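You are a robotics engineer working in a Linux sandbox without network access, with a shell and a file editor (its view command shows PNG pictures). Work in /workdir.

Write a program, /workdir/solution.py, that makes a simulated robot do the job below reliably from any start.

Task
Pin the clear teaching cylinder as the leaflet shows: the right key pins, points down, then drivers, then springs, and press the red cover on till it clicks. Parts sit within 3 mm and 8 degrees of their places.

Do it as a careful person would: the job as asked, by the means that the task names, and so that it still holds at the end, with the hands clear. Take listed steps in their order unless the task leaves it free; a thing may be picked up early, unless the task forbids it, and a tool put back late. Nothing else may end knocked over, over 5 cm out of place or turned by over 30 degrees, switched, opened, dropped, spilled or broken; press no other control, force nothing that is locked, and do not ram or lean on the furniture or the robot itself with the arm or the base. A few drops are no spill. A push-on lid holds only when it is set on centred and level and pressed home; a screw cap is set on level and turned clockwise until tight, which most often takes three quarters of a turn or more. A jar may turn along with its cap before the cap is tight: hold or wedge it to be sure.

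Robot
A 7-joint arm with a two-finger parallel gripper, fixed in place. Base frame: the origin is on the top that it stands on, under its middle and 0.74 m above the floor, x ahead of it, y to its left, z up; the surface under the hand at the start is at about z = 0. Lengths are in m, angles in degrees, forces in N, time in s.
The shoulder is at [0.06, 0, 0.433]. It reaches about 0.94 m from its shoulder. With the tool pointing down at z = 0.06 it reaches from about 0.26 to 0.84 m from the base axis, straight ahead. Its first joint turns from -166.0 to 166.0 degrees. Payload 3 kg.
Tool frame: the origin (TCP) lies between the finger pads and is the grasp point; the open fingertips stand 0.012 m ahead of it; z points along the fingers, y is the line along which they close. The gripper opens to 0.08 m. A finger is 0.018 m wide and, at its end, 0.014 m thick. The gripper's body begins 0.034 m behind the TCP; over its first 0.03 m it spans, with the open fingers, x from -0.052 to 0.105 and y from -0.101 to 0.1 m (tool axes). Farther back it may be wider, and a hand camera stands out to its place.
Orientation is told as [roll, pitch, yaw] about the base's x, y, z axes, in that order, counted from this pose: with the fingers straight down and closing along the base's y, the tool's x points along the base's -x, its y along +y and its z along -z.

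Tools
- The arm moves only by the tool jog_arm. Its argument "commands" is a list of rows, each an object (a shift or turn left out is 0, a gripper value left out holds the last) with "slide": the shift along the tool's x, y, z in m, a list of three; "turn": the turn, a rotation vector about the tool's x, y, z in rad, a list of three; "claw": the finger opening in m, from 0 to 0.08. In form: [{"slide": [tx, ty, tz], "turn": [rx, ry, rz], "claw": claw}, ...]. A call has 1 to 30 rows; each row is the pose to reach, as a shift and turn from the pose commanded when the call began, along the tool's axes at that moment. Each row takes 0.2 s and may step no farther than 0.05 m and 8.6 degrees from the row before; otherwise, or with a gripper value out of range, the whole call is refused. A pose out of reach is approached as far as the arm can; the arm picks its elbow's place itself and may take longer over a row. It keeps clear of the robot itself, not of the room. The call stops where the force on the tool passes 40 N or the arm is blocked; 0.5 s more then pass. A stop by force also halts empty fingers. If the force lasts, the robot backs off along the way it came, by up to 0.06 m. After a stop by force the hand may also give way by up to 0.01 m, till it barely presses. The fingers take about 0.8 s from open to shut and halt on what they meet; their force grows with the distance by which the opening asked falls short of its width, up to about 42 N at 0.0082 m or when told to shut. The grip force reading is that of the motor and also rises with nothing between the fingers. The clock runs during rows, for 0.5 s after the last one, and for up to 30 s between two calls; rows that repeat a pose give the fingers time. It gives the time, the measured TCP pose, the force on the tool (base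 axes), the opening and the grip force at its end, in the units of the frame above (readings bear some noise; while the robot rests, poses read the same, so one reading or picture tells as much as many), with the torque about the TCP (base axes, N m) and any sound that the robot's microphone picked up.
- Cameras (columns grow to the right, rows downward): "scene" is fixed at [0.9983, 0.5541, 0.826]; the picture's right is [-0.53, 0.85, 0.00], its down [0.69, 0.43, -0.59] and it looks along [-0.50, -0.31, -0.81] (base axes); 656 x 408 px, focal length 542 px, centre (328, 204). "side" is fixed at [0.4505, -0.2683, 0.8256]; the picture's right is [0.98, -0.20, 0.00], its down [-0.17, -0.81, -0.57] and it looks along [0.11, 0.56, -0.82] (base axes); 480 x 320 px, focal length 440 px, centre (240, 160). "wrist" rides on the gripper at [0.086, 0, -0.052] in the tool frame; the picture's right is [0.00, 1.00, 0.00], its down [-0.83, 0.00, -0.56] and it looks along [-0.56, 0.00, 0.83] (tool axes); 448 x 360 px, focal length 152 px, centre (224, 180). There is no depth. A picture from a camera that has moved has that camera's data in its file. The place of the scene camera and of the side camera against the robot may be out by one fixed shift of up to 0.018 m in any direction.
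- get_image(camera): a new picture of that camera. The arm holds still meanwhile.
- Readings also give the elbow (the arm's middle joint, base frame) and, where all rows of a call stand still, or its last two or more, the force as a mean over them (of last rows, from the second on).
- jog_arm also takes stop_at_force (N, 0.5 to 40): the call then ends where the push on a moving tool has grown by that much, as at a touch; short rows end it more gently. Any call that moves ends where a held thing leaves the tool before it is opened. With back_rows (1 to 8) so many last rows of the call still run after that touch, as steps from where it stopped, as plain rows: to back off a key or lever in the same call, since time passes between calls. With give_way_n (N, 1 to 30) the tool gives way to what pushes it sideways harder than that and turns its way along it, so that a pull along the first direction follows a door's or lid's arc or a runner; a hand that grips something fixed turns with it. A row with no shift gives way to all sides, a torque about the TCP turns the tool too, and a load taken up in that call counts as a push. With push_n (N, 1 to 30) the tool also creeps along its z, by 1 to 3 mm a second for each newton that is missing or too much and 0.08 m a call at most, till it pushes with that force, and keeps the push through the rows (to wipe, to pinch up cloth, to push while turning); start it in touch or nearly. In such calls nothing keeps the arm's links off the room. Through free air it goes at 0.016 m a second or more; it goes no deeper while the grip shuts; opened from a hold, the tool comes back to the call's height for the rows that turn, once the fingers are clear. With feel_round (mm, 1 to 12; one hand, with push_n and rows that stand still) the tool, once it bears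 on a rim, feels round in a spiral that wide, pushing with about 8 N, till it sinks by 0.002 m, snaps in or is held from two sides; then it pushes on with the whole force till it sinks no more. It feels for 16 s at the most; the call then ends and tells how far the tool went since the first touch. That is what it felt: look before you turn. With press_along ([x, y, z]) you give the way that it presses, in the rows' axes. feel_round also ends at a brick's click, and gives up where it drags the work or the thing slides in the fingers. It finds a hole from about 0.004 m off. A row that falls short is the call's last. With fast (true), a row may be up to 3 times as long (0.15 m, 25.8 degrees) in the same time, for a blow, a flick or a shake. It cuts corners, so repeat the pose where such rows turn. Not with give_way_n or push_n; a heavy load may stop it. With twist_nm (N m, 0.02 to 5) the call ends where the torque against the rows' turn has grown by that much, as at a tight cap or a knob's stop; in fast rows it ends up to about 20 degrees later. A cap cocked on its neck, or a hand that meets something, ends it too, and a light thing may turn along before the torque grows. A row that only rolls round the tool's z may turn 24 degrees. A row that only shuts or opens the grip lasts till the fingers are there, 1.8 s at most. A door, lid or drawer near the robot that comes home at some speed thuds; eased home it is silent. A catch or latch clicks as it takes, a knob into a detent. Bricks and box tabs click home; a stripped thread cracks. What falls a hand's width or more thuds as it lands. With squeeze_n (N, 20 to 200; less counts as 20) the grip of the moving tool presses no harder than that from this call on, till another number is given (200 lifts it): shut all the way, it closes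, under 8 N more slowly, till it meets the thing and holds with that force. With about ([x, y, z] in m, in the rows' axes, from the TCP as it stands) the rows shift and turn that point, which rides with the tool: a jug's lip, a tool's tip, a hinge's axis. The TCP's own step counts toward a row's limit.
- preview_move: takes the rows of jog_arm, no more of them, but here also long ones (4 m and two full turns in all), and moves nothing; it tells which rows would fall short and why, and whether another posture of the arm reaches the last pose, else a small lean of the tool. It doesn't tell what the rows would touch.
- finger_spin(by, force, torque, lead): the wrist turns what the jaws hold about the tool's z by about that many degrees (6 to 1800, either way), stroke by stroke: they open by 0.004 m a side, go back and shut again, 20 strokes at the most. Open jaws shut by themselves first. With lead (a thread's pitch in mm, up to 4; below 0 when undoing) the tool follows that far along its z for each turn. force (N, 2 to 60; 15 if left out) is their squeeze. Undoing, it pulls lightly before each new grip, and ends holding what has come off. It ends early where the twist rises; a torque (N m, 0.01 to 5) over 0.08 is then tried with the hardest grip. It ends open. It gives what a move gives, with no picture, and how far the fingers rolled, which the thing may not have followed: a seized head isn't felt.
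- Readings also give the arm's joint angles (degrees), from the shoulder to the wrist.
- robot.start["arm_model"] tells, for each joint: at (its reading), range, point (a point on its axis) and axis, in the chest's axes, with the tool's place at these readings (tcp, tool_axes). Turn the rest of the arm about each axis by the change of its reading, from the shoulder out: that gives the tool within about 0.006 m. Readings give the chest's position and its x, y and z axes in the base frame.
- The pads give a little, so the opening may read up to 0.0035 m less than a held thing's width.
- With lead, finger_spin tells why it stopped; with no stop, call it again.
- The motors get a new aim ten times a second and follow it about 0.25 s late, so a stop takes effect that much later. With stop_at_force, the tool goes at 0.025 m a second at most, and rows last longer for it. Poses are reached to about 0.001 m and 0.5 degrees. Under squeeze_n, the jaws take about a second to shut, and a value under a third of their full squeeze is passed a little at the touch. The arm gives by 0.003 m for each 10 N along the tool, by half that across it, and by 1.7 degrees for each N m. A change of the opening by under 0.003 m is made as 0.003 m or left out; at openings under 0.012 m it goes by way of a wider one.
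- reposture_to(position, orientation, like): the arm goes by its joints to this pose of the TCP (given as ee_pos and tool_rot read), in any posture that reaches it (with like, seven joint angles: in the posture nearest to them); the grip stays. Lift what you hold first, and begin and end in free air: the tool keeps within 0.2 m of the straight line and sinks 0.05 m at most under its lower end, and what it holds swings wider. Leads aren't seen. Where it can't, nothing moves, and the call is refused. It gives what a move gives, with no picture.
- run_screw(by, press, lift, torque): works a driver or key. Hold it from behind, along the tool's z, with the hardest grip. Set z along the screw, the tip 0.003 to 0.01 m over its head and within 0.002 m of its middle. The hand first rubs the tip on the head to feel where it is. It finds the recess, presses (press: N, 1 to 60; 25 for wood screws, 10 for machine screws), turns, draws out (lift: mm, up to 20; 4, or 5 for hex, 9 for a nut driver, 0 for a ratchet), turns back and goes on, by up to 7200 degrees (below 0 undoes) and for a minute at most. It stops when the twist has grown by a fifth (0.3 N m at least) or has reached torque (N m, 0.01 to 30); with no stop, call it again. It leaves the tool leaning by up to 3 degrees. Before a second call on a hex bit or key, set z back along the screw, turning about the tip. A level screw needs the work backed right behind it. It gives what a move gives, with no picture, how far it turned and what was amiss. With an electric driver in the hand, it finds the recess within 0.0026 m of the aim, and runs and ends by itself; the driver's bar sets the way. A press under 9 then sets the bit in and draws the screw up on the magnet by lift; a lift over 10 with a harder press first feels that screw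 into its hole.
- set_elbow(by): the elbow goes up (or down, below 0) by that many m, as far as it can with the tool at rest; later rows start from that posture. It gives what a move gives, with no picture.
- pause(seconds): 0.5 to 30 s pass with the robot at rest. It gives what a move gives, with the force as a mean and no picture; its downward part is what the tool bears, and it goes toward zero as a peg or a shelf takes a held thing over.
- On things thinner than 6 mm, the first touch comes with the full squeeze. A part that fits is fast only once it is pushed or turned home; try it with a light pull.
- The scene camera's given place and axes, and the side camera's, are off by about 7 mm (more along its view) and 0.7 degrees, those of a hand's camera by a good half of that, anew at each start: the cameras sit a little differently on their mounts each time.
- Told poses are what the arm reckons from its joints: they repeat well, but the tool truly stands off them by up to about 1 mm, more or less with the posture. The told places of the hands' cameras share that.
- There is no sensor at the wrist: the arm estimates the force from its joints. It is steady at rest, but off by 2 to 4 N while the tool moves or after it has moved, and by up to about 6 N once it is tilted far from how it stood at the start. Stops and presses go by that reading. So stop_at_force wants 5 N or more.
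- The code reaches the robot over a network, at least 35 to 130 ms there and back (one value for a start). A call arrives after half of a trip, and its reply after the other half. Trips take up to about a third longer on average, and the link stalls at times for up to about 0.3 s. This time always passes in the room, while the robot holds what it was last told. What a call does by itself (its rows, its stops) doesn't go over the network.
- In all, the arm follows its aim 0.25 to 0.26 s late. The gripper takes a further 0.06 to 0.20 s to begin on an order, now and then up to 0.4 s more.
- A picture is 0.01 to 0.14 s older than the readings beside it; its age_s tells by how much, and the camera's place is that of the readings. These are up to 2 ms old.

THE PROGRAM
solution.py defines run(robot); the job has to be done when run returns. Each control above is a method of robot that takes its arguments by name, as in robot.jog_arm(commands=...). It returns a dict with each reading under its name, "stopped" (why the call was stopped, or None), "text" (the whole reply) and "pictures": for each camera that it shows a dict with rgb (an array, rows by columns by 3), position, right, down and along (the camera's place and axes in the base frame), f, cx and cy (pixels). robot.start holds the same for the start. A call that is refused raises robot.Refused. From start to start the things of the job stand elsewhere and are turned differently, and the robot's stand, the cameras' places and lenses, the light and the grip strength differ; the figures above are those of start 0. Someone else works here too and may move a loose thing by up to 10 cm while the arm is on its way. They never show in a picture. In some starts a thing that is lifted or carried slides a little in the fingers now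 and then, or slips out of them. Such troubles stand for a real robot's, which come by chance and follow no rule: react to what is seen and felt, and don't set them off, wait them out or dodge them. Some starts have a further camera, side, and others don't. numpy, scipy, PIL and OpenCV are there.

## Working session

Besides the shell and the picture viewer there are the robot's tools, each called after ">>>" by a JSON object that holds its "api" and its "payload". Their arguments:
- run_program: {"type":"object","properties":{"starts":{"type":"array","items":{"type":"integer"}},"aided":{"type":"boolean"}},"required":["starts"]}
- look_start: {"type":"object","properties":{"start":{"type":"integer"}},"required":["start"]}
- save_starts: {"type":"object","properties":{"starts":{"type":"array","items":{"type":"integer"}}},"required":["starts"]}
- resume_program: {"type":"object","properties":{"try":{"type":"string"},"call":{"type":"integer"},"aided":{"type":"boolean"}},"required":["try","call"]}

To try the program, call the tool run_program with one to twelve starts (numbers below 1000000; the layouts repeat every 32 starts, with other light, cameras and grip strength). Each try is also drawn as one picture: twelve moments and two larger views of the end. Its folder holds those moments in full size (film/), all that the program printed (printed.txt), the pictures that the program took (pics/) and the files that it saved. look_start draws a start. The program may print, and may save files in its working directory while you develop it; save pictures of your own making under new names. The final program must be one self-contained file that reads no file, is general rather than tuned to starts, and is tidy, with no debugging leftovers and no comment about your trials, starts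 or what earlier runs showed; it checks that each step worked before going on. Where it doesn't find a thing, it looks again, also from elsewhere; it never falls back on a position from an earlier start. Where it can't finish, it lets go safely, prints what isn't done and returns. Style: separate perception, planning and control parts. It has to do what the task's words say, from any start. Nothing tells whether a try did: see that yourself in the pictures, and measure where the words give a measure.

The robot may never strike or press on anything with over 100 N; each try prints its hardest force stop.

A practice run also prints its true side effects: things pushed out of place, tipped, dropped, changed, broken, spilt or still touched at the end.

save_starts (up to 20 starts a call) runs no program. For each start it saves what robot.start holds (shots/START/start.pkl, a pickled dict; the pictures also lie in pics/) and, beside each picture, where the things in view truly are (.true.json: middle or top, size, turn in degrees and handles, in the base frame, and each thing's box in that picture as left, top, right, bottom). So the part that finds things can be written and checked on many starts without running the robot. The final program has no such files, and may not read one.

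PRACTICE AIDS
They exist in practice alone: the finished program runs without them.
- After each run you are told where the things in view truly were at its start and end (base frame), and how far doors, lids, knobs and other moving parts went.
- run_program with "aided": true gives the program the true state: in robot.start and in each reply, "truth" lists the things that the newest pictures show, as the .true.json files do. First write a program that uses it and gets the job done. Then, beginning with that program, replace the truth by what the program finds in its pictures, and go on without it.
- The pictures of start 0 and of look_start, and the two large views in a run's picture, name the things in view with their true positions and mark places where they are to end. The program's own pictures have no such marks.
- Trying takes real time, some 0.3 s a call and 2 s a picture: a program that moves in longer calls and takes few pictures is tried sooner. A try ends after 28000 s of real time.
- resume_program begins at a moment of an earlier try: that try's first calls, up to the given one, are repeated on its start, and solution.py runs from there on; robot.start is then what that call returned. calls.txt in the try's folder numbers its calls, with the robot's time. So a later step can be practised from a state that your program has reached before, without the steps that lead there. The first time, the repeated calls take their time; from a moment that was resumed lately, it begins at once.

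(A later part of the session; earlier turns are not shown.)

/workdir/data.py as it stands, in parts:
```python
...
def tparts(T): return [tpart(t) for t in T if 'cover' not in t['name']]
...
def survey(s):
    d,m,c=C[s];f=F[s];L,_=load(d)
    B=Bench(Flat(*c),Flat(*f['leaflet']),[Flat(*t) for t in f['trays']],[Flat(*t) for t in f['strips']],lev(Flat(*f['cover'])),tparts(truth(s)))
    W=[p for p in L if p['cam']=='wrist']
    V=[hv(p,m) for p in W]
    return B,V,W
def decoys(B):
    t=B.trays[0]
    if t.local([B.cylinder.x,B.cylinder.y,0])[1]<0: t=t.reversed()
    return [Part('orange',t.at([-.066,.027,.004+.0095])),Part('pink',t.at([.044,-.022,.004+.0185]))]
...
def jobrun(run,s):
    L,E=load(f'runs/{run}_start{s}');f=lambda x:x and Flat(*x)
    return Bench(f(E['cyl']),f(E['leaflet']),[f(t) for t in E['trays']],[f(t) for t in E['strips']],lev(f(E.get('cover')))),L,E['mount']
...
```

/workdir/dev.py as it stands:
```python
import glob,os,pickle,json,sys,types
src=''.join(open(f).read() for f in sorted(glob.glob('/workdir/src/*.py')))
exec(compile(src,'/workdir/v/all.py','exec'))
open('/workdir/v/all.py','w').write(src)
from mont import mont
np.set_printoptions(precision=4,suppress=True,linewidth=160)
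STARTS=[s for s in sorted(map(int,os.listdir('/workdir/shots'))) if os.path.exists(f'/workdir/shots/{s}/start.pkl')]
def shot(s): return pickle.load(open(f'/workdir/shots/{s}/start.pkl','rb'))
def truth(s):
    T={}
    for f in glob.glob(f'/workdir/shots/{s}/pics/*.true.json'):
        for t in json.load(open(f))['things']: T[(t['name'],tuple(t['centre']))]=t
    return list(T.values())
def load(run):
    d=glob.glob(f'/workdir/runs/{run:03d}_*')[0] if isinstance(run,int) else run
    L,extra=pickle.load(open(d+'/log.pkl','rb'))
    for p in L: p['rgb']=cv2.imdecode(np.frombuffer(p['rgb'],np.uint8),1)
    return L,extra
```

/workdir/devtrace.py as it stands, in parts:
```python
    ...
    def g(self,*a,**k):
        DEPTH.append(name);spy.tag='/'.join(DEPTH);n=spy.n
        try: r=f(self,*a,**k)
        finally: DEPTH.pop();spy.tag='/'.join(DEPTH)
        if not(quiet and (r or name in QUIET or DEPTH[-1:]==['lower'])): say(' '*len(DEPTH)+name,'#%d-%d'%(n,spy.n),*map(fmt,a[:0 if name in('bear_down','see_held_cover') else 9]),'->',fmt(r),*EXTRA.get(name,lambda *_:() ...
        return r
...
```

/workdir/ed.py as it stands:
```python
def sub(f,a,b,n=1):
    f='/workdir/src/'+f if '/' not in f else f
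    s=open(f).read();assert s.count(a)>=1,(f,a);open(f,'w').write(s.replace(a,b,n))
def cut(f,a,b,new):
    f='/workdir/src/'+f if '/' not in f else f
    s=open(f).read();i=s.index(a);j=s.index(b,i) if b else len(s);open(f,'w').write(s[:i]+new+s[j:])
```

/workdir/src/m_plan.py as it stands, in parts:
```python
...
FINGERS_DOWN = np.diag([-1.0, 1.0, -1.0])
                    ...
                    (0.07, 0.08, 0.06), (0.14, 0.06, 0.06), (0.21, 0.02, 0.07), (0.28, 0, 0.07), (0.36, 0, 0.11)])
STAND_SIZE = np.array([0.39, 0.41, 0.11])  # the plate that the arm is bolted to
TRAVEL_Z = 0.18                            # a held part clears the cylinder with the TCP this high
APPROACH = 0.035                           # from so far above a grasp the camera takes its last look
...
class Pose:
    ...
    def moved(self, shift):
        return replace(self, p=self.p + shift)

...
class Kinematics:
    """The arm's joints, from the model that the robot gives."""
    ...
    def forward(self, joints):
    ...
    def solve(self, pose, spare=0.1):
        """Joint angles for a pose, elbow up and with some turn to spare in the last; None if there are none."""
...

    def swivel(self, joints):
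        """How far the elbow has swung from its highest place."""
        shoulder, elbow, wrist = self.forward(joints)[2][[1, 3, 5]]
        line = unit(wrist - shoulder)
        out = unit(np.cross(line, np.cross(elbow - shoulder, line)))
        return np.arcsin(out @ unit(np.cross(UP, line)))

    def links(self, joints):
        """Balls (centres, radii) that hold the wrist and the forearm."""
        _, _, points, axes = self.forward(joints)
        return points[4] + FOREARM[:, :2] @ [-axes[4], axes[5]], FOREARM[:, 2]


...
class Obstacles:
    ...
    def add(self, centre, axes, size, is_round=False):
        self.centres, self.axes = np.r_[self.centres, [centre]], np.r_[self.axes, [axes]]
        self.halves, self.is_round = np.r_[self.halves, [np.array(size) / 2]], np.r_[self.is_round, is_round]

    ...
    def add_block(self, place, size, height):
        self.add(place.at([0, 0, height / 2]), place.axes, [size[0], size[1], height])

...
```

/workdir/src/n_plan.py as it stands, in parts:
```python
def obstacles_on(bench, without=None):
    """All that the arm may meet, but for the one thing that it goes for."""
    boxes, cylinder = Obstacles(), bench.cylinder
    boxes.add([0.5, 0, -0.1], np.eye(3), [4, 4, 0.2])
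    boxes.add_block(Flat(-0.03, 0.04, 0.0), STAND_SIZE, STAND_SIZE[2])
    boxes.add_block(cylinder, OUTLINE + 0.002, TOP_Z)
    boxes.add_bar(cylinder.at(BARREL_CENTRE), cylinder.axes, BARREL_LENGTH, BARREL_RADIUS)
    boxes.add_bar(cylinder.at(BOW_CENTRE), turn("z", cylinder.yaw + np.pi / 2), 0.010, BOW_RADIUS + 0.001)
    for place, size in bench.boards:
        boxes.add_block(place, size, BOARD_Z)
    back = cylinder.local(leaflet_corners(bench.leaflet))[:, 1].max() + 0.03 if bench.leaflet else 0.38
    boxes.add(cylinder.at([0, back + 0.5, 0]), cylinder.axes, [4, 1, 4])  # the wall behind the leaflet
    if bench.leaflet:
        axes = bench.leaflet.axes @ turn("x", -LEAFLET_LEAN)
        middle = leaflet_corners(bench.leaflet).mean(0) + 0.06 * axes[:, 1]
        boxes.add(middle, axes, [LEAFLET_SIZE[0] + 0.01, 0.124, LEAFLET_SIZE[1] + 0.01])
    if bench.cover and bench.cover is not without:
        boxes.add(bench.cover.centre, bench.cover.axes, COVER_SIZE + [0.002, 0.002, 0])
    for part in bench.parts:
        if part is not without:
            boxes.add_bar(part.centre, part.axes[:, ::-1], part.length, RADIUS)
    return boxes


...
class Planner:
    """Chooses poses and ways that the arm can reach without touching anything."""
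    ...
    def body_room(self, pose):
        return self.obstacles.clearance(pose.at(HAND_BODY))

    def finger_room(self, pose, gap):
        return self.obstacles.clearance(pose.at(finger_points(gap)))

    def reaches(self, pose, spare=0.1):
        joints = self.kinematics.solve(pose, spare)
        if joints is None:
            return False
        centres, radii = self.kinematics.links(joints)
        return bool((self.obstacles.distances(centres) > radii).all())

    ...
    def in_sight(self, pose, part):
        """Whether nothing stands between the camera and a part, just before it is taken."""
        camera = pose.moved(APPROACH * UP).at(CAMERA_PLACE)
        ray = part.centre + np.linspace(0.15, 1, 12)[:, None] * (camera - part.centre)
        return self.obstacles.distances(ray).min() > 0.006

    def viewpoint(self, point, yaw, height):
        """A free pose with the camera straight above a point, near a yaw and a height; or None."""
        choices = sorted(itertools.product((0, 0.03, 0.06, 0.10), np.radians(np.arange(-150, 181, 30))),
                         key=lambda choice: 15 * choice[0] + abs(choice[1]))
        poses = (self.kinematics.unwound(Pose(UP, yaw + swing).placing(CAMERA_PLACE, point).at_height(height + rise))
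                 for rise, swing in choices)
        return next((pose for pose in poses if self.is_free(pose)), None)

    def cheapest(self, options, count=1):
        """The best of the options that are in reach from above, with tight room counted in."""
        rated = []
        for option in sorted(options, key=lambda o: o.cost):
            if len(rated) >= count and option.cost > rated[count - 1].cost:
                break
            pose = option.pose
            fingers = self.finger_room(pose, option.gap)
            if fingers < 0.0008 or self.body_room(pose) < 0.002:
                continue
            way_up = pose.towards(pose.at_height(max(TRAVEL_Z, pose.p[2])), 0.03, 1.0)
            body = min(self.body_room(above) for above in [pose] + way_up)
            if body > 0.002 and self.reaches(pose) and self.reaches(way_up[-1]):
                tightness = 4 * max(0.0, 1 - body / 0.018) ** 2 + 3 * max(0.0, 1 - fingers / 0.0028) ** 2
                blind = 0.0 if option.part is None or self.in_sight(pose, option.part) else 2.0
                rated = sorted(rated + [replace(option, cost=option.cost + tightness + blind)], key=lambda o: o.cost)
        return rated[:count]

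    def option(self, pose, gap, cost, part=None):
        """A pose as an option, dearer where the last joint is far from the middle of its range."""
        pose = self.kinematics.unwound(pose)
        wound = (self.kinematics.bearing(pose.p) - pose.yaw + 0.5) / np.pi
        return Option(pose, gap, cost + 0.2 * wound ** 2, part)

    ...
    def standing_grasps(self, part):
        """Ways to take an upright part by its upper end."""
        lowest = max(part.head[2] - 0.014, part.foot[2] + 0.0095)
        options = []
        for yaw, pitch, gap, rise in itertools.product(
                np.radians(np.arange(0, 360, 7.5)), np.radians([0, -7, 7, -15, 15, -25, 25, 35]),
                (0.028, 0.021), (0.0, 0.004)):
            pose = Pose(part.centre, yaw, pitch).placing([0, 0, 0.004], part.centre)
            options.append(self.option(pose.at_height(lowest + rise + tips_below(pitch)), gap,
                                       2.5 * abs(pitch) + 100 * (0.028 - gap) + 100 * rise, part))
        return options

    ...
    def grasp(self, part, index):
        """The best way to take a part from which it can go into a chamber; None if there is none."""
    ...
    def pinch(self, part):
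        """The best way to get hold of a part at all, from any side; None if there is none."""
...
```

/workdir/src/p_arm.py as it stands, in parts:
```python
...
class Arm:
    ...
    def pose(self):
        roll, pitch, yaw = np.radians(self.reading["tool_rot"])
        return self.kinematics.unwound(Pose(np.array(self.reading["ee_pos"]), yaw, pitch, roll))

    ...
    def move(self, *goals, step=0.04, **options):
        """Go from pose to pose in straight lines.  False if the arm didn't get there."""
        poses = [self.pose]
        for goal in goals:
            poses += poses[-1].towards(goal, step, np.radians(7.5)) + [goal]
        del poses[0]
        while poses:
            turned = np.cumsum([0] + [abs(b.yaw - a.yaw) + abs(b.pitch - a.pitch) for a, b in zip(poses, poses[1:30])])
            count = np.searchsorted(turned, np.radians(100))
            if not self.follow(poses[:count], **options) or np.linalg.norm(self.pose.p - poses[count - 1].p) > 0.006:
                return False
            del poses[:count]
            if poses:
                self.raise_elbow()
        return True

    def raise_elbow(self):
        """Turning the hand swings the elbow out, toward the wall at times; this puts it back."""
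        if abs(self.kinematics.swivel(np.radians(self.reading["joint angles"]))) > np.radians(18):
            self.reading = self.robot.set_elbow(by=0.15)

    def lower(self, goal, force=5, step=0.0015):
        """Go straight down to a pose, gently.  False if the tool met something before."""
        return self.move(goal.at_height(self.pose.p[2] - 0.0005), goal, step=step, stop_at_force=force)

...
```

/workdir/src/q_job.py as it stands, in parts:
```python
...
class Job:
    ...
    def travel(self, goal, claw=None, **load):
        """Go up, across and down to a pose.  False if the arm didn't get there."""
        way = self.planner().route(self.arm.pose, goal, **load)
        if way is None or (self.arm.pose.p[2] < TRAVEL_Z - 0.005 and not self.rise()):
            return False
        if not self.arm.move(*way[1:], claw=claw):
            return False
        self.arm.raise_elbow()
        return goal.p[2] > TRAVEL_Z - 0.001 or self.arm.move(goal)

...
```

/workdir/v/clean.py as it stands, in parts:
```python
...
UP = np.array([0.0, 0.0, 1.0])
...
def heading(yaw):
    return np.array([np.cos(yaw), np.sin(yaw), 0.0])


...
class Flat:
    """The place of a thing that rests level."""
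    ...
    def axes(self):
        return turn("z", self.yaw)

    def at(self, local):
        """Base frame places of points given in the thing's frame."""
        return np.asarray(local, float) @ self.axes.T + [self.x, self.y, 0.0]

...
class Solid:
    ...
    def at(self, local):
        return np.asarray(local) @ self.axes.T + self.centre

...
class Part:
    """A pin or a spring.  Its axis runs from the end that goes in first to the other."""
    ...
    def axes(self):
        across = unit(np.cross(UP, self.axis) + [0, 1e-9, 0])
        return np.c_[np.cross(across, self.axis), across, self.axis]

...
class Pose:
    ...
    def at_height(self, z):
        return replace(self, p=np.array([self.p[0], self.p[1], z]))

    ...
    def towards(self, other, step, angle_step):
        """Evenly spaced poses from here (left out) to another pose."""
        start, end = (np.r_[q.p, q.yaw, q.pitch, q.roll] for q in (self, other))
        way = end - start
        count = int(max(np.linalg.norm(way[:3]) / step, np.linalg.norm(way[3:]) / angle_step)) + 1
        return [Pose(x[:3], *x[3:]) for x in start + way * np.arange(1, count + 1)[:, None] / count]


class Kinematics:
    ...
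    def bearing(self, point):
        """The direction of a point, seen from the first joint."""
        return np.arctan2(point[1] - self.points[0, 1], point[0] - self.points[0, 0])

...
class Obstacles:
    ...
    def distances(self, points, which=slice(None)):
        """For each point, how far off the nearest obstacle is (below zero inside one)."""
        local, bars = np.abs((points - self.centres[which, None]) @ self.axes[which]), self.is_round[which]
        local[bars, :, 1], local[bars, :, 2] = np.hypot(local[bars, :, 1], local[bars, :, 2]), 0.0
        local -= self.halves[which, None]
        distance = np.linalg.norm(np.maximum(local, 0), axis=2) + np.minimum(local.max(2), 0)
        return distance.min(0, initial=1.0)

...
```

```bash
cd /workdir && python3 - <<'E'
from ed import *
cut('src/p_arm.py','    def raise_elbow(self):','    def lower(self','''    def straighten(self):
        """Straight moves twist the arm bit by bit; in free air, this takes it back to its plain posture."""
        joints, plain = np.radians(self.reading["joint angles"]), self.kinematics.solve(self.pose, 0.0)
        if plain is None or self.pose.p[2] < TRAVEL_Z - 0.03 or np.abs(plain - joints).max() < np.radians(12):
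            return
        count = int(np.abs(plain - joints).max() / np.radians(30)) + 1
        try:
            for like in np.linspace(joints, plain, count + 1)[1:]:
                tcp, tool, _, _ = self.kinematics.forward(like)
                angles = Rotation.from_matrix(tool @ FINGERS_DOWN).as_euler("xyz", degrees=True)
                self.reading = self.robot.reposture_to(position=tcp.tolist(), orientation=angles.tolist(),
                                                       like=np.degrees(like).tolist())
        except self.robot.Refused:
            self.reading = self.robot.set_elbow(by=0.15)

''')
sub('src/p_arm.py','                self.raise_elbow()','                self.straighten()')
sub('src/q_job.py','''        if not self.arm.move(*way[1:], claw=claw):
            return False
        self.arm.raise_elbow()
''','''        self.arm.straighten()
        if not self.arm.move(*way[1:], claw=claw):
            return False
        self.arm.straighten()
''')
sub('src/q_job.py','            arm.raise_elbow()','            arm.straighten()')
cut('src/m_plan.py','    def swivel(self','    def links(','')
sub('src/m_plan.py','STAND_SIZE = np.array([0.39, 0.41, 0.11])  # the plate that the arm is bolted to\n','''STAND = (((-0.220, -0.145, 0.066), (0.149, 0.218, 0.103)),  # corners of the slab that the arm is bolted to,
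         ((-0.100, -0.100, 0.000), (0.100, 0.100, 0.066)),  # of its foot
         ((-0.200, 0.135, 0.103), (-0.115, 0.218, 0.900)),  # of the post on it
         ((-0.090, -0.080, 0.103), (0.135, 0.080, 0.330)))  # and of the arm's base
''')
sub('src/n_plan.py','    boxes.add_block(Flat(-0.03, 0.04, 0.0), STAND_SIZE, STAND_SIZE[2])\n','''    for low, high in np.array(STAND):
        boxes.add((low + high) / 2, np.eye(3), high - low)
''')
sub('src/n_plan.py','np.radians([0, -7, 7, -15, 15, -25, 25, 35])','np.radians([0, -7, 7, -15, 15, -25, 25, 35, 45, 52])')
E
cat ed.py; grep -n "raise_elbow\|STAND_SIZE\|swivel" src/*; cat t35.py
cat > t78.py <<'E'
from data import *
import time
B,L,m=jobrun('019',11);K=Kinematics(shot(11));B.parts=tparts(truth(11))
d=min(B.parts,key=lambda p:np.hypot(p.centre[0]-.06,p.centre[1]))
for dx,dy in ((0,0),(-.02,0),(-.05,0),(0,-.008),(-.03,-.008),(0,-.02),(-.03,-.02),(0,.02),(.02,-.03),(.03,-.1)):
    p=d.moved(np.array([dx,dy,0]));B2=replace(B,parts=[p]);t=time.time();P=Planner(K,B2,p);o=P.grasp(p,4)
    print(p.centre,o and (np.degrees([o.pose.yaw,o.pose.pitch]).round(),round(o.cost,2),round(P.body_room(o.pose),4),P.in_sight(o.pose,p),np.degrees(K.solve(o.pose)).round()),P.viewpoint(p.centre,0,.16) is not None,round(time.time()-t,1))
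E
python3 t78.py
```

```text
def sub(f,a,b,n=1):
    f='/workdir/src/'+f if '/' not in f else f
    s=open(f).read();assert s.count(a)>=1,(f,a);open(f,'w').write(s.replace(a,b,n))
def cut(f,a,b,new):
    f='/workdir/src/'+f if '/' not in f else f
    s=open(f).read();i=s.index(a);j=s.index(b,i) if b else len(s);open(f,'w').write(s[:i]+new+s[j:])
from data import *
import time
for s in C:
    B,V,W=survey(s);K=Kinematics(shot(s));B.parts+=decoys(B);o=[];t0=time.time()
    for p in B.parts[:-2]:
        P=Planner(K,B,p);g=P.grasp(p,2)
        if g is None: o.append(p.kind+' NONE');continue
        vp=P.viewpoint(p.centre,g.pose.yaw,.16)
        x=(round(np.degrees(g.pose.pitch)),round(g.gap*1e3),bool(P.in_sight(g.pose,p)),vp and round(np.degrees(wrap(vp.yaw-g.pose.yaw))),vp and round(float(vp.p[2]),2))
        if x!=(0,28,True,0,.16): o.append('%s%s%s'%(p.kind[:2],'' if p.stands else '_',x))
    B.parts=decoys(B);P=Planner(K,B,B.cover);g=P.cover_grasp(B.cover)
    print(s,'%.1f'%(time.time()-t0),*o,'cover',g and (np.degrees(g.pose.pitch).round(),(B.cover.local(g.pose.p)[0]*1e3).round()))
[0.137 0.234 0.015] (array([45., 45.]), np.float64(4.2), np.float64(0.0059), np.True_, array([ 59.,  39.,   4., 144.,  16.,  41.,   3.])) True 1.1
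[0.117 0.234 0.015] (array([97., 35.]), np.float64(5.79), np.float64(0.0057), np.False_, array([ 85.,  35.,  -4., 152., -15.,  28.,  -1.])) True 1.0
[0.087 0.234 0.015] (array([98., 35.]), np.float64(5.38), np.float64(0.0071), np.False_, array([ 89.,  35.,  -3., 152., -10.,  28.,  -1.])) True 1.0
[0.137 0.226 0.015] (array([ 0., 52.]), np.float64(4.78), np.float64(0.0039), np.True_, array([ 33.,  43.,  14., 148.,  43.,  39.,   1.])) True 1.1
[0.107 0.226 0.015] (array([82., 35.]), np.float64(6.22), np.float64(0.0033), np.False_, array([ 80.,  36.,  -1., 152.,  -3.,  27.,  -0.])) True 1.0
[0.137 0.214 0.015] (array([ 8., 52.]), np.float64(6.57), np.float64(0.0058), np.False_, array([ 36.,  41.,  12., 148.,  37.,  41.,   1.])) True 1.0
[0.107 0.214 0.015] (array([83., 45.]), np.float64(6.37), np.float64(0.004), np.False_, array([ 80.,  39.,  -1., 147.,  -3.,  39.,  -0.])) False 1.1
[0.137 0.254 0.015] (array([270., -25.]), np.float64(2.64), np.float64(0.0075), np.True_, array([  79.,   35.,   -4.,  153.,  -13.,   16., -181.])) True 1.1
[0.157 0.204 0.015] (array([15., 45.]), np.float64(4.83), np.float64(0.0121), np.False_, array([ 40.,  38.,   9., 150.,  32.,  35.,   1.])) True 1.3
[0.167 0.134 0.015] (array([ 8., 52.]), np.float64(2.51), np.float64(0.0139), np.True_, array([ 26.,  41.,   7., 152.,  25.,  38.,  -2.])) False 1.0
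```

```bash
cd /workdir && python3 - <<'E'
from ed import *
sub('n_plan.py','''            if body > 0.002 and self.reaches(pose) and self.reaches(way_up[-1]):
''','''            fingers = min(fingers, *(self.finger_room(above, option.gap) for above in way_up))
            if body > 0.002 and fingers > 0.0008 and self.reaches(pose) and self.reaches(way_up[-1]):
''')
E
cat > t79.py <<'E'
from data import *
from multiprocessing import Pool
def track(K,q,poses):
    Q=[]
    for pose in poses:
        for _ in range(3):
            tcp,tool,pts,ax=K.forward(q)
            e=np.r_[pose.p-tcp,.3*Rotation.from_matrix(pose.axes@tool.T).as_rotvec()]
            J=np.r_[np.cross(ax,tcp-pts).T,.3*ax.T]
            q=q+(J.T@np.linalg.solve(J@J.T+1e-5*np.eye(6),e))
        Q.append(q)
    return np.array(Q)
def job(s):
    B,V,W=survey(s);K=Kinematics(shot(s));B.parts+=decoys(B);rng=np.random.default_rng(s);out=[];n=0
    parts=list(B.parts[:-2]);P0=Planner(K,B)
    while len(parts)<45:
        c=B.cylinder.at([rng.uniform(-.35,.35),rng.uniform(-.28,.1),.007]);r=np.hypot(c[0]-.06,c[1])
        if r<.8 and (r<.4 or rng.random()<.3) and P0.obstacles.distances(c[None]+.03*UP)[0]>.03: parts.append(Part('red',c,heading(rng.uniform(0,7))))
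    for p in parts:
        P=Planner(K,B,p);g=P.grasp(p,2) or P.pinch(p)
        if g is None: out.append(('none',p.centre.round(2).tolist()));continue
        top=g.pose.at_height(TRAVEL_Z);n+=1
        for dq in (0,1):
            q=K.solve(top,0.0)
            if dq:
                q=q+np.radians([11,0,-11,0,0,0,0])*rng.choice([-1,1]);q=track(K,q,[top]*3)[-1]
            way=top.towards(g.pose,.01,.05);Q=track(K,q,way)
            lim=np.degrees(np.minimum(Q-K.limits[:,0],K.limits[:,1]-Q).min(0))
            room=min((lambda c,r:(P.obstacles.distances(c)-r).min())(*K.links(x)) for x in Q)
            dev=np.degrees(np.abs(Q[-1]-K.solve(g.pose,0)).max())
            if lim.min()<1 or room<-.003 or dev>45: out.append((p.centre.round(2).tolist(),dq,np.degrees([g.pose.yaw-K.bearing(p.centre),g.pose.pitch]).round().tolist(),np.degrees(Q[0]).round().tolist(),np.degrees(Q[-1]).round().tolist(),'room %.3f dev %.0f'%(room,dev)))
    return s,n,out
for s,n,out in Pool(4).imap(job,list(C)):
    print(s,n)
    for o in out: print('  ',*o)
E
nproc; time python3 t79.py
```

```text
2
1 44
   none [0.57, -0.13, 0.01]
   [0.42, -0.17, 0.01] 0 [132.0, 24.0] [5.0, 13.0, -33.0, 152.0, -89.0, 10.0, -46.0] [-10.0, 42.0, -14.0, 132.0, -128.0, 13.0, 1.0] room 0.075 dev 128
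   [0.42, -0.17, 0.01] 1 [132.0, 24.0] [15.0, 15.0, -44.0, 152.0, -87.0, 7.0, -46.0] [-7.0, 43.0, -16.0, 131.0, -129.0, 11.0, 4.0] room 0.074 dev 130
   [0.49, -0.14, 0.01] 1 [-51.0, -16.0] [-11.0, 16.0, -10.0, 147.0, -54.0, 12.0, 101.0] [18.0, 56.0, -39.0, 127.0, -77.0, -17.0, 142.0] room 0.046 dev 66
   [0.31, -0.48, 0.01] 0 [139.0, 37.0] [-14.0, 35.0, -49.0, 130.0, -92.0, 2.0, -37.0] [-31.0, 55.0, -28.0, 113.0, -119.0, 10.0, -3.0] room 0.150 dev 122
   [0.31, -0.48, 0.01] 1 [139.0, 37.0] [-22.0, 31.0, -41.0, 131.0, -94.0, 7.0, -38.0] [-34.0, 53.0, -25.0, 114.0, -118.0, 12.0, -6.0] room 0.150 dev 121
   [0.23, -0.46, 0.01] 0 [-124.0, 37.0] [-100.0, 22.0, 25.0, 138.0, 81.0, 24.0, 40.0] [-98.0, 49.0, 22.0, 122.0, 97.0, 18.0, 13.0] room 0.167 dev 66
   [0.23, -0.46, 0.01] 1 [-124.0, 37.0] [-109.0, 24.0, 34.0, 139.0, 78.0, 20.0, 41.0] [-107.0, 53.0, 31.0, 122.0, 93.0, 12.0, 12.0] room 0.168 dev 63
10 45
   [0.29, 0.25, 0.01] 0 [-28.0, -8.0] [58.0, 6.0, -19.0, 166.0, -49.0, 1.0, 67.0] [84.0, 55.0, -37.0, 150.0, -45.0, -35.0, 84.0] room 0.023 dev 49
   [0.41, 0.1, 0.01] 0 [75.0, -15.0] [2.0, 7.0, 15.0, 159.0, 53.0, 16.0, -126.0] [-7.0, 45.0, 23.0, 135.0, 105.0, -1.0, -186.0] room 0.090 dev 91
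   [0.41, 0.1, 0.01] 1 [75.0, -15.0] [-9.0, 8.0, 25.0, 160.0, 50.0, 15.0, -124.0] [-26.0, 52.0, 38.0, 144.0, 60.0, -16.0, -149.0] room 0.081 dev 45
   [0.36, -0.01, 0.01] 0 [88.0, 22.0] [15.0, 1.0, -14.0, 166.0, -56.0, 26.0, -30.0] [19.0, 40.0, -18.0, 146.0, -93.0, 10.0, 14.0] room 0.055 dev 60
   [0.36, -0.01, 0.01] 1 [88.0, 22.0] [4.0, 1.0, -3.0, 166.0, -57.0, 26.0, -30.0] [7.0, 39.0, -8.0, 146.0, -96.0, 17.0, 13.0] room 0.056 dev 62
   [0.42, 0.14, 0.01] 0 [-133.0, 33.0] [-11.0, 11.0, 30.0, 153.0, 105.0, 20.0, 27.0] [-2.0, 43.0, 16.0, 136.0, 129.0, 23.0, -9.0] room 0.101 dev 129
   [0.42, 0.14, 0.01] 1 [-133.0, 33.0] [0.0, 10.0, 20.0, 154.0, 105.0, 22.0, 28.0] [5.0, 41.0, 10.0, 137.0, 128.0, 27.0, -4.0] room 0.100 dev 127
   [0.31, 0.26, 0.01] 0 [113.0, 22.0] [68.0, 6.0, -21.0, 160.0, -73.0, 19.0, -42.0] [64.0, 41.0, -15.0, 138.0, -113.0, 12.0, 6.0] room 0.050 dev 102
   [0.31, 0.26, 0.01] 1 [113.0, 22.0] [79.0, 7.0, -32.0, 160.0, -72.0, 17.0, -42.0] [71.0, 43.0, -21.0, 137.0, -114.0, 8.0, 11.0] room 0.050 dev 104
   [0.28, 0.22, 0.01] 0 [102.0, 22.0] [65.0, 2.0, -18.0, 166.0, -69.0, 23.0, -34.0] [63.0, 40.0, -14.0, 144.0, -110.0, 14.0, 15.0] room 0.022 dev 92
   [0.28, 0.22, 0.01] 1 [102.0, 22.0] [76.0, 2.0, -29.0, 166.0, -69.0, 22.0, -34.0] [71.0, 42.0, -20.0, 142.0, -111.0, 9.0, 19.0] room 0.022 dev 94
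13 45
   [0.03, 0.43, 0.01] 0 [-64.0, -15.0] [107.0, 14.0, -14.0, 149.0, -45.0, 14.0, 107.0] [121.0, 47.0, -28.0, 136.0, -56.0, -7.0, 128.0] room 0.026 dev 40
   [0.03, 0.43, 0.01] 1 [-64.0, -15.0] [97.0, 14.0, -5.0, 149.0, -50.0, 16.0, 110.0] [114.0, 45.0, -23.0, 132.0, -76.0, -2.0, 144.0] room 0.048 dev 59
   [0.15, 0.35, 0.01] 0 [61.0, -16.0] [59.0, 8.0, 21.0, 159.0, 67.0, 11.0, -122.0] [67.0, 42.0, 10.0, 135.0, 121.0, 8.0, -182.0] room 0.067 dev 115
   [0.15, 0.35, 0.01] 1 [61.0, -16.0] [48.0, 8.0, 31.0, 160.0, 65.0, 10.0, -121.0] [63.0, 42.0, 14.0, 134.0, 123.0, 6.0, -186.0] room 0.066 dev 117
   [0.04, 0.37, 0.01] 1 [-60.0, -8.0] [90.0, 8.0, -2.0, 160.0, -41.0, 10.0, 95.0] [124.0, 51.0, -34.0, 143.0, -59.0, -22.0, 126.0] room 0.028 dev 51
   [0.4, 0.27, 0.01] 0 [130.0, 30.0] [73.0, 16.0, -33.0, 148.0, -90.0, 15.0, -39.0] [64.0, 45.0, -19.0, 129.0, -120.0, 15.0, 1.0] room 0.110 dev 119
   [0.4, 0.27, 0.01] 1 [130.0, 30.0] [63.0, 15.0, -23.0, 148.0, -91.0, 18.0, -39.0] [57.0, 44.0, -14.0, 130.0, -119.0, 18.0, -3.0] room 0.110 dev 118
   [0.11, 0.33, 0.01] 0 [45.0, -8.0] [73.0, 5.0, 16.0, 166.0, 49.0, 4.0, -86.0] [39.0, 57.0, 41.0, 148.0, 52.0, -34.0, -110.0] room 0.065 dev 54
   [0.11, 0.33, 0.01] 1 [45.0, -8.0] [84.0, 5.0, 6.0, 165.0, 53.0, 5.0, -89.0] [93.0, 42.0, -3.0, 137.0, 129.0, 8.0, -164.0] room 0.046 dev 126
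   [0.09, 0.36, 0.01] 0 [118.0, 16.0] [101.0, 8.0, -20.0, 159.0, -66.0, 12.0, -59.0] [95.0, 42.0, -12.0, 135.0, -119.0, 7.0, 1.0] room 0.061 dev 112
   [0.09, 0.36, 0.01] 1 [118.0, 16.0] [90.0, 8.0, -10.0, 158.0, -68.0, 13.0, -57.0] [88.0, 41.0, -6.0, 136.0, -117.0, 11.0, -4.0] room 0.065 dev 110
   [0.16, 0.39, 0.01] 0 [44.0, -16.0] [53.0, 12.0, 28.0, 155.0, 67.0, 5.0, -106.0] [71.0, 43.0, 8.0, 130.0, 128.0, 7.0, -171.0] room 0.058 dev 124
   [0.16, 0.39, 0.01] 1 [44.0, -16.0] [43.0, 13.0, 37.0, 156.0, 61.0, 3.0, -102.0] [28.0, 61.0, 45.0, 142.0, 50.0, -31.0, -116.0] room 0.063 dev 52
14 45
   [0.34, 0.14, 0.02] 0 [79.0, -7.0] [21.0, 2.0, 11.0, 169.0, 43.0, 9.0, -114.0] [-16.0, 54.0, 42.0, 151.0, 60.0, -30.0, -149.0] room 0.065 dev 57
   [0.34, 0.14, 0.02] 1 [79.0, -7.0] [33.0, 2.0, 0.0, 169.0, 44.0, 10.0, -115.0] [34.0, 39.0, 2.0, 142.0, 120.0, 6.0, -190.0] room 0.051 dev 115
   [0.51, 0.44, 0.01] 1 [76.0, 22.0] [62.0, 40.0, -14.0, 102.0, -16.0, 48.0, -58.0] [61.0, 60.0, -13.0, 92.0, -15.0, 38.0, -55.0] room -0.006 dev 8
   [0.43, 0.12, 0.01] 0 [35.0, -15.0] [-17.0, 14.0, 43.0, 157.0, 66.0, -2.0, -96.0] [-30.0, 62.0, 44.0, 145.0, 46.0, -36.0, -103.0] room 0.057 dev 51
   [0.43, 0.12, 0.01] 1 [35.0, -15.0] [-8.0, 13.0, 34.0, 156.0, 72.0, 0.0, -101.0] [22.0, 42.0, 1.0, 132.0, 135.0, 10.0, -165.0] room 0.065 dev 132
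   [0.46, -0.06, 0.01] 0 [38.0, -15.0] [-36.0, 13.0, 33.0, 156.0, 64.0, 1.0, -97.0] [-58.0, 62.0, 45.0, 142.0, 50.0, -34.0, -110.0] room 0.142 dev 55
15 45
   [0.2, -0.28, 0.01] 0 [-58.0, -8.0] [-57.0, 3.0, -16.0, 169.0, -57.0, 6.0, 104.0] [-74.0, 41.0, 2.0, 140.0, -132.0, 10.0, 180.0] room 0.018 dev 128
   [0.2, -0.28, 0.01] 1 [-58.0, -8.0] [-69.0, 3.0, -5.0, 168.0, -58.0, 7.0, 105.0] [-78.0, 41.0, 5.0, 141.0, -129.0, 11.0, 176.0] room 0.019 dev 126
   [0.33, -0.29, 0.01] 0 [59.0, -16.0] [-62.0, 11.0, 19.0, 154.0, 59.0, 11.0, -113.0] [-61.0, 45.0, 17.0, 130.0, 115.0, 2.0, -176.0] room 0.088 dev 107
   [0.33, -0.29, 0.01] 1 [59.0, -16.0] [-72.0, 12.0, 29.0, 155.0, 55.0, 9.0, -110.0] [-90.0, 56.0, 42.0, 140.0, 56.0, -22.0, -131.0] room 0.078 dev 49
   [0.4, -0.15, 0.01] 0 [-44.0, -16.0] [3.0, 11.0, -34.0, 158.0, -77.0, 4.0, 114.0] [-23.0, 42.0, -5.0, 134.0, -134.0, 10.0, 175.0] room 0.056 dev 133
   [0.4, -0.15, 0.01] 1 [-44.0, -16.0] [13.0, 12.0, -44.0, 158.0, -74.0, 1.0, 111.0] [-22.0, 42.0, -5.0, 134.0, -134.0, 10.0, 176.0] room 0.056 dev 133
   [0.35, -0.24, 0.01] 0 [55.0, -24.0] [-66.0, 10.0, 28.0, 156.0, 86.0, 15.0, -138.0] [-56.0, 42.0, 14.0, 135.0, 124.0, 14.0, -185.0] room 0.095 dev 123
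   [0.35, -0.24, 0.01] 1 [55.0, -24.0] [-55.0, 9.0, 17.0, 156.0, 87.0, 16.0, -138.0] [-49.0, 41.0, 8.0, 136.0, 122.0, 18.0, -180.0] room 0.094 dev 121
   [0.2, -0.32, 0.01] 0 [106.0, 22.0] [-46.0, 6.0, -18.0, 160.0, -67.0, 21.0, -40.0] [-45.0, 42.0, -17.0, 139.0, -104.0, 11.0, 5.0] room 0.055 dev 85
   [0.2, -0.32, 0.01] 1 [106.0, 22.0] [-35.0, 6.0, -29.0, 160.0, -65.0, 20.0, -41.0] [-35.0, 45.0, -26.0, 138.0, -105.0, 4.0, 10.0] room 0.054 dev 86
   [0.39, -0.12, 0.01] 0 [94.0, 16.0] [-7.0, 6.0, -14.0, 160.0, -50.0, 19.0, -47.0] [10.0, 47.0, -30.0, 139.0, -88.0, -6.0, 1.0] room 0.045 dev 67
   [0.39, -0.12, 0.01] 1 [94.0, 16.0] [-18.0, 6.0, -3.0, 160.0, -52.0, 20.0, -46.0] [-9.0, 41.0, -13.0, 139.0, -94.0, 7.0, 0.0] room 0.067 dev 73
   [0.43, -0.14, 0.01] 0 [-49.0, -16.0] [-1.0, 12.0, -24.0, 155.0, -65.0, 7.0, 109.0] [-13.0, 43.0, -10.0, 130.0, -124.0, 6.0, 173.0] room 0.056 dev 120
   [0.43, -0.14, 0.01] 1 [-49.0, -16.0] [9.0, 13.0, -34.0, 156.0, -61.0, 5.0, 106.0] [28.0, 61.0, -45.0, 141.0, -54.0, -29.0, 124.0] room -0.044 dev 54
   [0.35, -0.27, 0.01] 1 [85.0, -15.0] [-45.0, 11.0, 2.0, 153.0, 44.0, 21.0, -128.0] [-58.0, 43.0, 17.0, 136.0, 70.0, 4.0, -158.0] room 0.066 dev 46
   [0.24, -0.22, 0.01] 0 [100.0, 30.0] [-25.0, 0.0, -18.0, 168.0, -71.0, 32.0, -23.0] [-25.0, 40.0, -16.0, 147.0, -100.0, 20.0, 16.0] room 0.013 dev 65
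   [0.24, -0.22, 0.01] 1 [100.0, 30.0] [-36.0, 0.0, -7.0, 168.0, -71.0, 32.0, -23.0] [-35.0, 39.0, -7.0, 148.0, -101.0, 26.0, 14.0] room 0.013 dev 66
   [0.35, -0.12, 0.01] 0 [-58.0, -8.0] [-16.0, 3.0, -16.0, 169.0, -56.0, 6.0, 104.0] [-32.0, 41.0, 2.0, 140.0, -132.0, 10.0, 180.0] room 0.026 dev 128
   [0.35, -0.12, 0.01] 1 [-58.0, -8.0] [-4.0, 3.0, -27.0, 169.0, -55.0, 6.0, 103.0] [24.0, 60.0, -43.0, 152.0, -51.0, -37.0, 125.0] room -0.015 dev 54
   [0.39, -0.15, 0.01] 0 [-45.0, -16.0] [1.0, 10.0, -33.0, 158.0, -77.0, 4.0, 115.0] [-23.0, 42.0, -5.0, 134.0, -134.0, 11.0, 176.0] room 0.056 dev 132
   [0.39, -0.15, 0.01] 1 [-45.0, -16.0] [-10.0, 9.0, -23.0, 157.0, -80.0, 6.0, 116.0] [-26.0, 41.0, -3.0, 135.0, -132.0, 12.0, 173.0] room 0.057 dev 131
16 45
   [0.31, 0.07, 0.01] 1 [-106.0, 45.0] [-16.0, 2.0, 10.0, 169.0, 75.0, 46.0, 12.0] [-16.0, 42.0, 9.0, 150.0, 93.0, 39.0, -17.0] room 0.080 dev 48
   [0.31, 0.21, 0.01] 1 [107.0, -16.0] [41.0, 4.0, -1.0, 162.0, 40.0, 24.0, -146.0] [29.0, 40.0, 14.0, 144.0, 75.0, 6.0, -183.0] room 0.049 dev 47
   [0.38, 0.19, 0.01] 1 [133.0, 8.0] [29.0, 9.0, -4.0, 160.0, -41.0, 7.0, -99.0] [60.0, 50.0, -32.0, 144.0, -51.0, -22.0, -75.0] room 0.070 dev 45
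   [0.35, -0.01, 0.01] 0 [-114.0, 37.0] [-40.0, 1.0, 26.0, 169.0, 87.0, 36.0, 18.0] [-37.0, 42.0, 17.0, 148.0, 109.0, 27.0, -20.0] room 0.083 dev 99
   [0.35, -0.01, 0.01] 1 [-114.0, 37.0] [-51.0, 1.0, 37.0, 169.0, 87.0, 36.0, 18.0] [-46.0, 44.0, 23.0, 147.0, 109.0, 22.0, -23.0] room 0.083 dev 98
17 45
   [0.36, 0.41, 0.01] 0 [56.0, -24.0] [34.0, 22.0, 20.0, 138.0, 56.0, 16.0, -113.0] [24.0, 53.0, 30.0, 123.0, 69.0, -1.0, -137.0] room 0.065 dev 46
   [0.15, 0.39, 0.01] 0 [41.0, -22.0] [40.0, 15.0, 42.0, 152.0, 93.0, 4.0, -132.0] [66.0, 42.0, 10.0, 132.0, 136.0, 13.0, -181.0] room 0.067 dev 137
   [0.15, 0.39, 0.01] 1 [41.0, -22.0] [30.0, 18.0, 52.0, 151.0, 92.0, -0.0, -133.0] [65.0, 43.0, 11.0, 131.0, 136.0, 12.0, -183.0] room 0.066 dev 138
20 45
   [0.53, 0.27, 0.02] 1 [-98.0, -7.0] [27.0, 25.0, 4.0, 127.0, -18.0, 29.0, 113.0] [31.0, 47.0, -1.0, 119.0, -22.0, 16.0, 118.0] room 0.055 dev 10
   [0.2, 0.34, 0.01] 0 [111.0, 30.0] [95.0, 8.0, -22.0, 157.0, -76.0, 27.0, -32.0] [94.0, 42.0, -18.0, 139.0, -102.0, 18.0, 4.0] room 0.083 dev 84
   [0.2, 0.34, 0.01] 1 [111.0, 30.0] [106.0, 9.0, -33.0, 158.0, -75.0, 25.0, -33.0] [103.0, 45.0, -26.0, 138.0, -101.0, 12.0, 7.0] room 0.082 dev 83
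   [0.34, 0.3, 0.01] 0 [137.0, 22.0] [78.0, 15.0, -35.0, 151.0, -86.0, 6.0, -53.0] [59.0, 43.0, -11.0, 130.0, -130.0, 11.0, -2.0] room 0.093 dev 129
   [0.34, 0.3, 0.01] 1 [137.0, 22.0] [88.0, 17.0, -45.0, 151.0, -83.0, 3.0, -55.0] [61.0, 44.0, -13.0, 129.0, -131.0, 10.0, -0.0] room 0.091 dev 131
   [0.32, 0.25, 0.01] 0 [49.0, -22.0] [13.0, 9.0, 34.0, 158.0, 92.0, 11.0, -138.0] [29.0, 41.0, 11.0, 137.0, 133.0, 15.0, -188.0] room 0.071 dev 134
   [0.32, 0.25, 0.01] 1 [49.0, -22.0] [24.0, 8.0, 23.0, 158.0, 93.0, 13.0, -137.0] [34.0, 40.0, 7.0, 138.0, 131.0, 17.0, -184.0] room 0.078 dev 132
   [0.31, 0.12, 0.01] 0 [-77.0, 22.0] [8.0, -1.0, 12.0, 168.0, 49.0, 28.0, 25.0] [1.0, 41.0, 20.0, 148.0, 84.0, 8.0, -16.0] room 0.061 dev 45
   [0.31, 0.12, 0.01] 1 [-77.0, 22.0] [19.0, -1.0, 1.0, 168.0, 49.0, 28.0, 25.0] [14.0, 39.0, 9.0, 148.0, 89.0, 15.0, -17.0] room 0.059 dev 50
   [0.38, 0.11, 0.01] 0 [64.0, -16.0] [3.0, 5.0, 21.0, 163.0, 70.0, 13.0, -128.0] [12.0, 41.0, 9.0, 138.0, 123.0, 10.0, -187.0] room 0.051 dev 117
   [0.38, 0.11, 0.01] 1 [64.0, -16.0] [-8.0, 6.0, 32.0, 163.0, 69.0, 12.0, -127.0] [8.0, 41.0, 12.0, 137.0, 125.0, 8.0, -191.0] room 0.052 dev 119
   [0.31, 0.31, 0.01] 0 [-132.0, 37.0] [15.0, 12.0, 31.0, 154.0, 104.0, 25.0, 24.0] [22.0, 44.0, 18.0, 136.0, 124.0, 26.0, -10.0] room 0.071 dev 123
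   [0.31, 0.31, 0.01] 1 [-132.0, 37.0] [26.0, 11.0, 20.0, 154.0, 104.0, 27.0, 25.0] [30.0, 42.0, 12.0, 137.0, 123.0, 30.0, -5.0] room 0.079 dev 123
21 45
   [0.31, 0.14, 0.01] 0 [98.0, 30.0] [56.0, 1.0, -18.0, 167.0, -69.0, 32.0, -24.0] [56.0, 40.0, -16.0, 147.0, -97.0, 20.0, 15.0] room 0.014 dev 57
   [0.31, 0.14, 0.01] 1 [98.0, 30.0] [45.0, 1.0, -7.0, 167.0, -69.0, 32.0, -23.0] [46.0, 39.0, -7.0, 147.0, -99.0, 26.0, 13.0] room 0.015 dev 59
   [0.29, 0.2, 0.01] 0 [102.0, 22.0] [61.0, 1.0, -18.0, 166.0, -70.0, 23.0, -33.0] [59.0, 40.0, -13.0, 144.0, -110.0, 14.0, 16.0] room 0.018 dev 93
   [0.29, 0.2, 0.01] 1 [102.0, 22.0] [50.0, 1.0, -7.0, 166.0, -70.0, 23.0, -33.0] [49.0, 39.0, -6.0, 145.0, -110.0, 19.0, 12.0] room 0.018 dev 92
   [0.42, 0.03, 0.01] 0 [43.0, -15.0] [-20.0, 9.0, 32.0, 159.0, 77.0, 4.0, -113.0] [4.0, 41.0, 3.0, 135.0, 135.0, 11.0, -176.0] room 0.133 dev 133
   [0.42, 0.03, 0.01] 1 [43.0, -15.0] [-9.0, 8.0, 22.0, 159.0, 79.0, 6.0, -115.0] [7.0, 41.0, 1.0, 136.0, 133.0, 12.0, -173.0] room 0.135 dev 131
   [0.51, 0.14, 0.01] 1 [41.0, -15.0] [11.0, 17.0, 11.0, 146.0, 48.0, 8.0, -86.0] [-11.0, 52.0, 31.0, 131.0, 55.0, -15.0, -106.0] room 0.108 dev 46
   [0.38, 0.08, 0.01] 0 [-107.0, 37.0] [-20.0, 6.0, 21.0, 161.0, 76.0, 36.0, 23.0] [-19.0, 42.0, 18.0, 143.0, 95.0, 26.0, -8.0] room 0.129 dev 56
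   [0.38, 0.08, 0.01] 1 [-107.0, 37.0] [-9.0, 6.0, 10.0, 161.0, 77.0, 37.0, 22.0] [-9.0, 40.0, 9.0, 144.0, 98.0, 31.0, -7.0] room 0.129 dev 58
38 45
   [0.33, -0.13, 0.02] 0 [86.0, -7.0] [-30.0, 1.0, 11.0, 170.0, 41.0, 10.0, -120.0] [-66.0, 52.0, 40.0, 153.0, 58.0, -28.0, -153.0] room 0.068 dev 53
   [0.33, -0.13, 0.02] 1 [86.0, -7.0] [-19.0, 1.0, -0.0, 170.0, 42.0, 10.0, -121.0] [-18.0, 39.0, 2.0, 143.0, 119.0, 6.0, -196.0] room 0.050 dev 114
   [0.32, -0.25, 0.01] 0 [126.0, 22.0] [-18.0, 8.0, -28.0, 158.0, -85.0, 13.0, -44.0] [-30.0, 41.0, -12.0, 137.0, -126.0, 14.0, 6.0] room 0.055 dev 125
   [0.32, -0.25, 0.01] 1 [126.0, 22.0] [-29.0, 8.0, -17.0, 158.0, -86.0, 15.0, -44.0] [-36.0, 40.0, -7.0, 138.0, -124.0, 17.0, 1.0] room 0.056 dev 123
   [0.18, -0.29, 0.01] 0 [104.0, 37.0] [-34.0, 5.0, -20.0, 163.0, -74.0, 37.0, -21.0] [-35.0, 42.0, -17.0, 145.0, -94.0, 26.0, 10.0] room 0.030 dev 46
   [0.3, -0.38, 0.01] 0 [33.0, -22.0] [-108.0, 26.0, 54.0, 151.0, 59.0, -10.0, -95.0] [-107.0, 64.0, 45.0, 139.0, 39.0, -33.0, -99.0] room 0.123 dev 48
   [0.3, -0.38, 0.01] 1 [33.0, -22.0] [-108.0, 26.0, 54.0, 150.0, 61.0, -10.0, -97.0] [-108.0, 65.0, 45.0, 138.0, 40.0, -33.0, -101.0] room 0.126 dev 49
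   [0.4, -0.39, 0.01] 1 [-75.0, -15.0] [-46.0, 22.0, -1.0, 134.0, -36.0, 25.0, 109.0] [-39.0, 47.0, -10.0, 122.0, -44.0, 10.0, 122.0] room 0.122 dev 19
   [0.73, -0.27, 0.01] 0 [208.0, 30.0] [-52.0, 50.0, 29.0, 104.0, -16.0, 7.0, -206.0] [-46.0, 71.0, 23.0, 90.0, -18.0, -1.0, -209.0] room 0.003 dev 4
4 44
   none [0.4, 0.22, 0.01]
8 44
   none [0.45, 0.32, 0.01]
   [0.43, 0.15, 0.01] 1 [-99.0, 24.0] [15.0, 11.0, 6.0, 151.0, 59.0, 27.0, 42.0] [10.0, 42.0, 12.0, 135.0, 84.0, 16.0, 12.0] room 0.067 dev 50
   [0.43, -0.06, 0.01] 0 [113.0, 22.0] [11.0, 8.0, -20.0, 157.0, -70.0, 19.0, -44.0] [10.0, 42.0, -17.0, 136.0, -107.0, 10.0, 2.0] room 0.099 dev 95
   [0.43, -0.06, 0.01] 1 [113.0, 22.0] [22.0, 9.0, -30.0, 157.0, -68.0, 17.0, -46.0] [18.0, 45.0, -24.0, 135.0, -109.0, 5.0, 7.0] room 0.098 dev 97
   [0.36, 0.0, 0.01] 1 [-58.0, 8.0] [8.0, 0.0, -5.0, 169.0, 27.0, 16.0, 35.0] [-25.0, 47.0, 30.0, 150.0, 65.0, -16.0, -9.0] room 0.094 dev 57
   [0.41, -0.05, 0.01] 0 [43.0, -15.0] [-34.0, 9.0, 34.0, 160.0, 81.0, 4.0, -117.0] [-8.0, 41.0, 3.0, 136.0, 137.0, 12.0, -178.0] room 0.134 dev 136
   [0.41, -0.05, 0.01] 1 [43.0, -15.0] [-23.0, 8.0, 23.0, 160.0, 83.0, 6.0, -117.0] [-5.0, 41.0, 0.0, 137.0, 135.0, 13.0, -175.0] room 0.135 dev 134
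real	4m10.716s
user	7m43.115s
sys	0m0.439s
```

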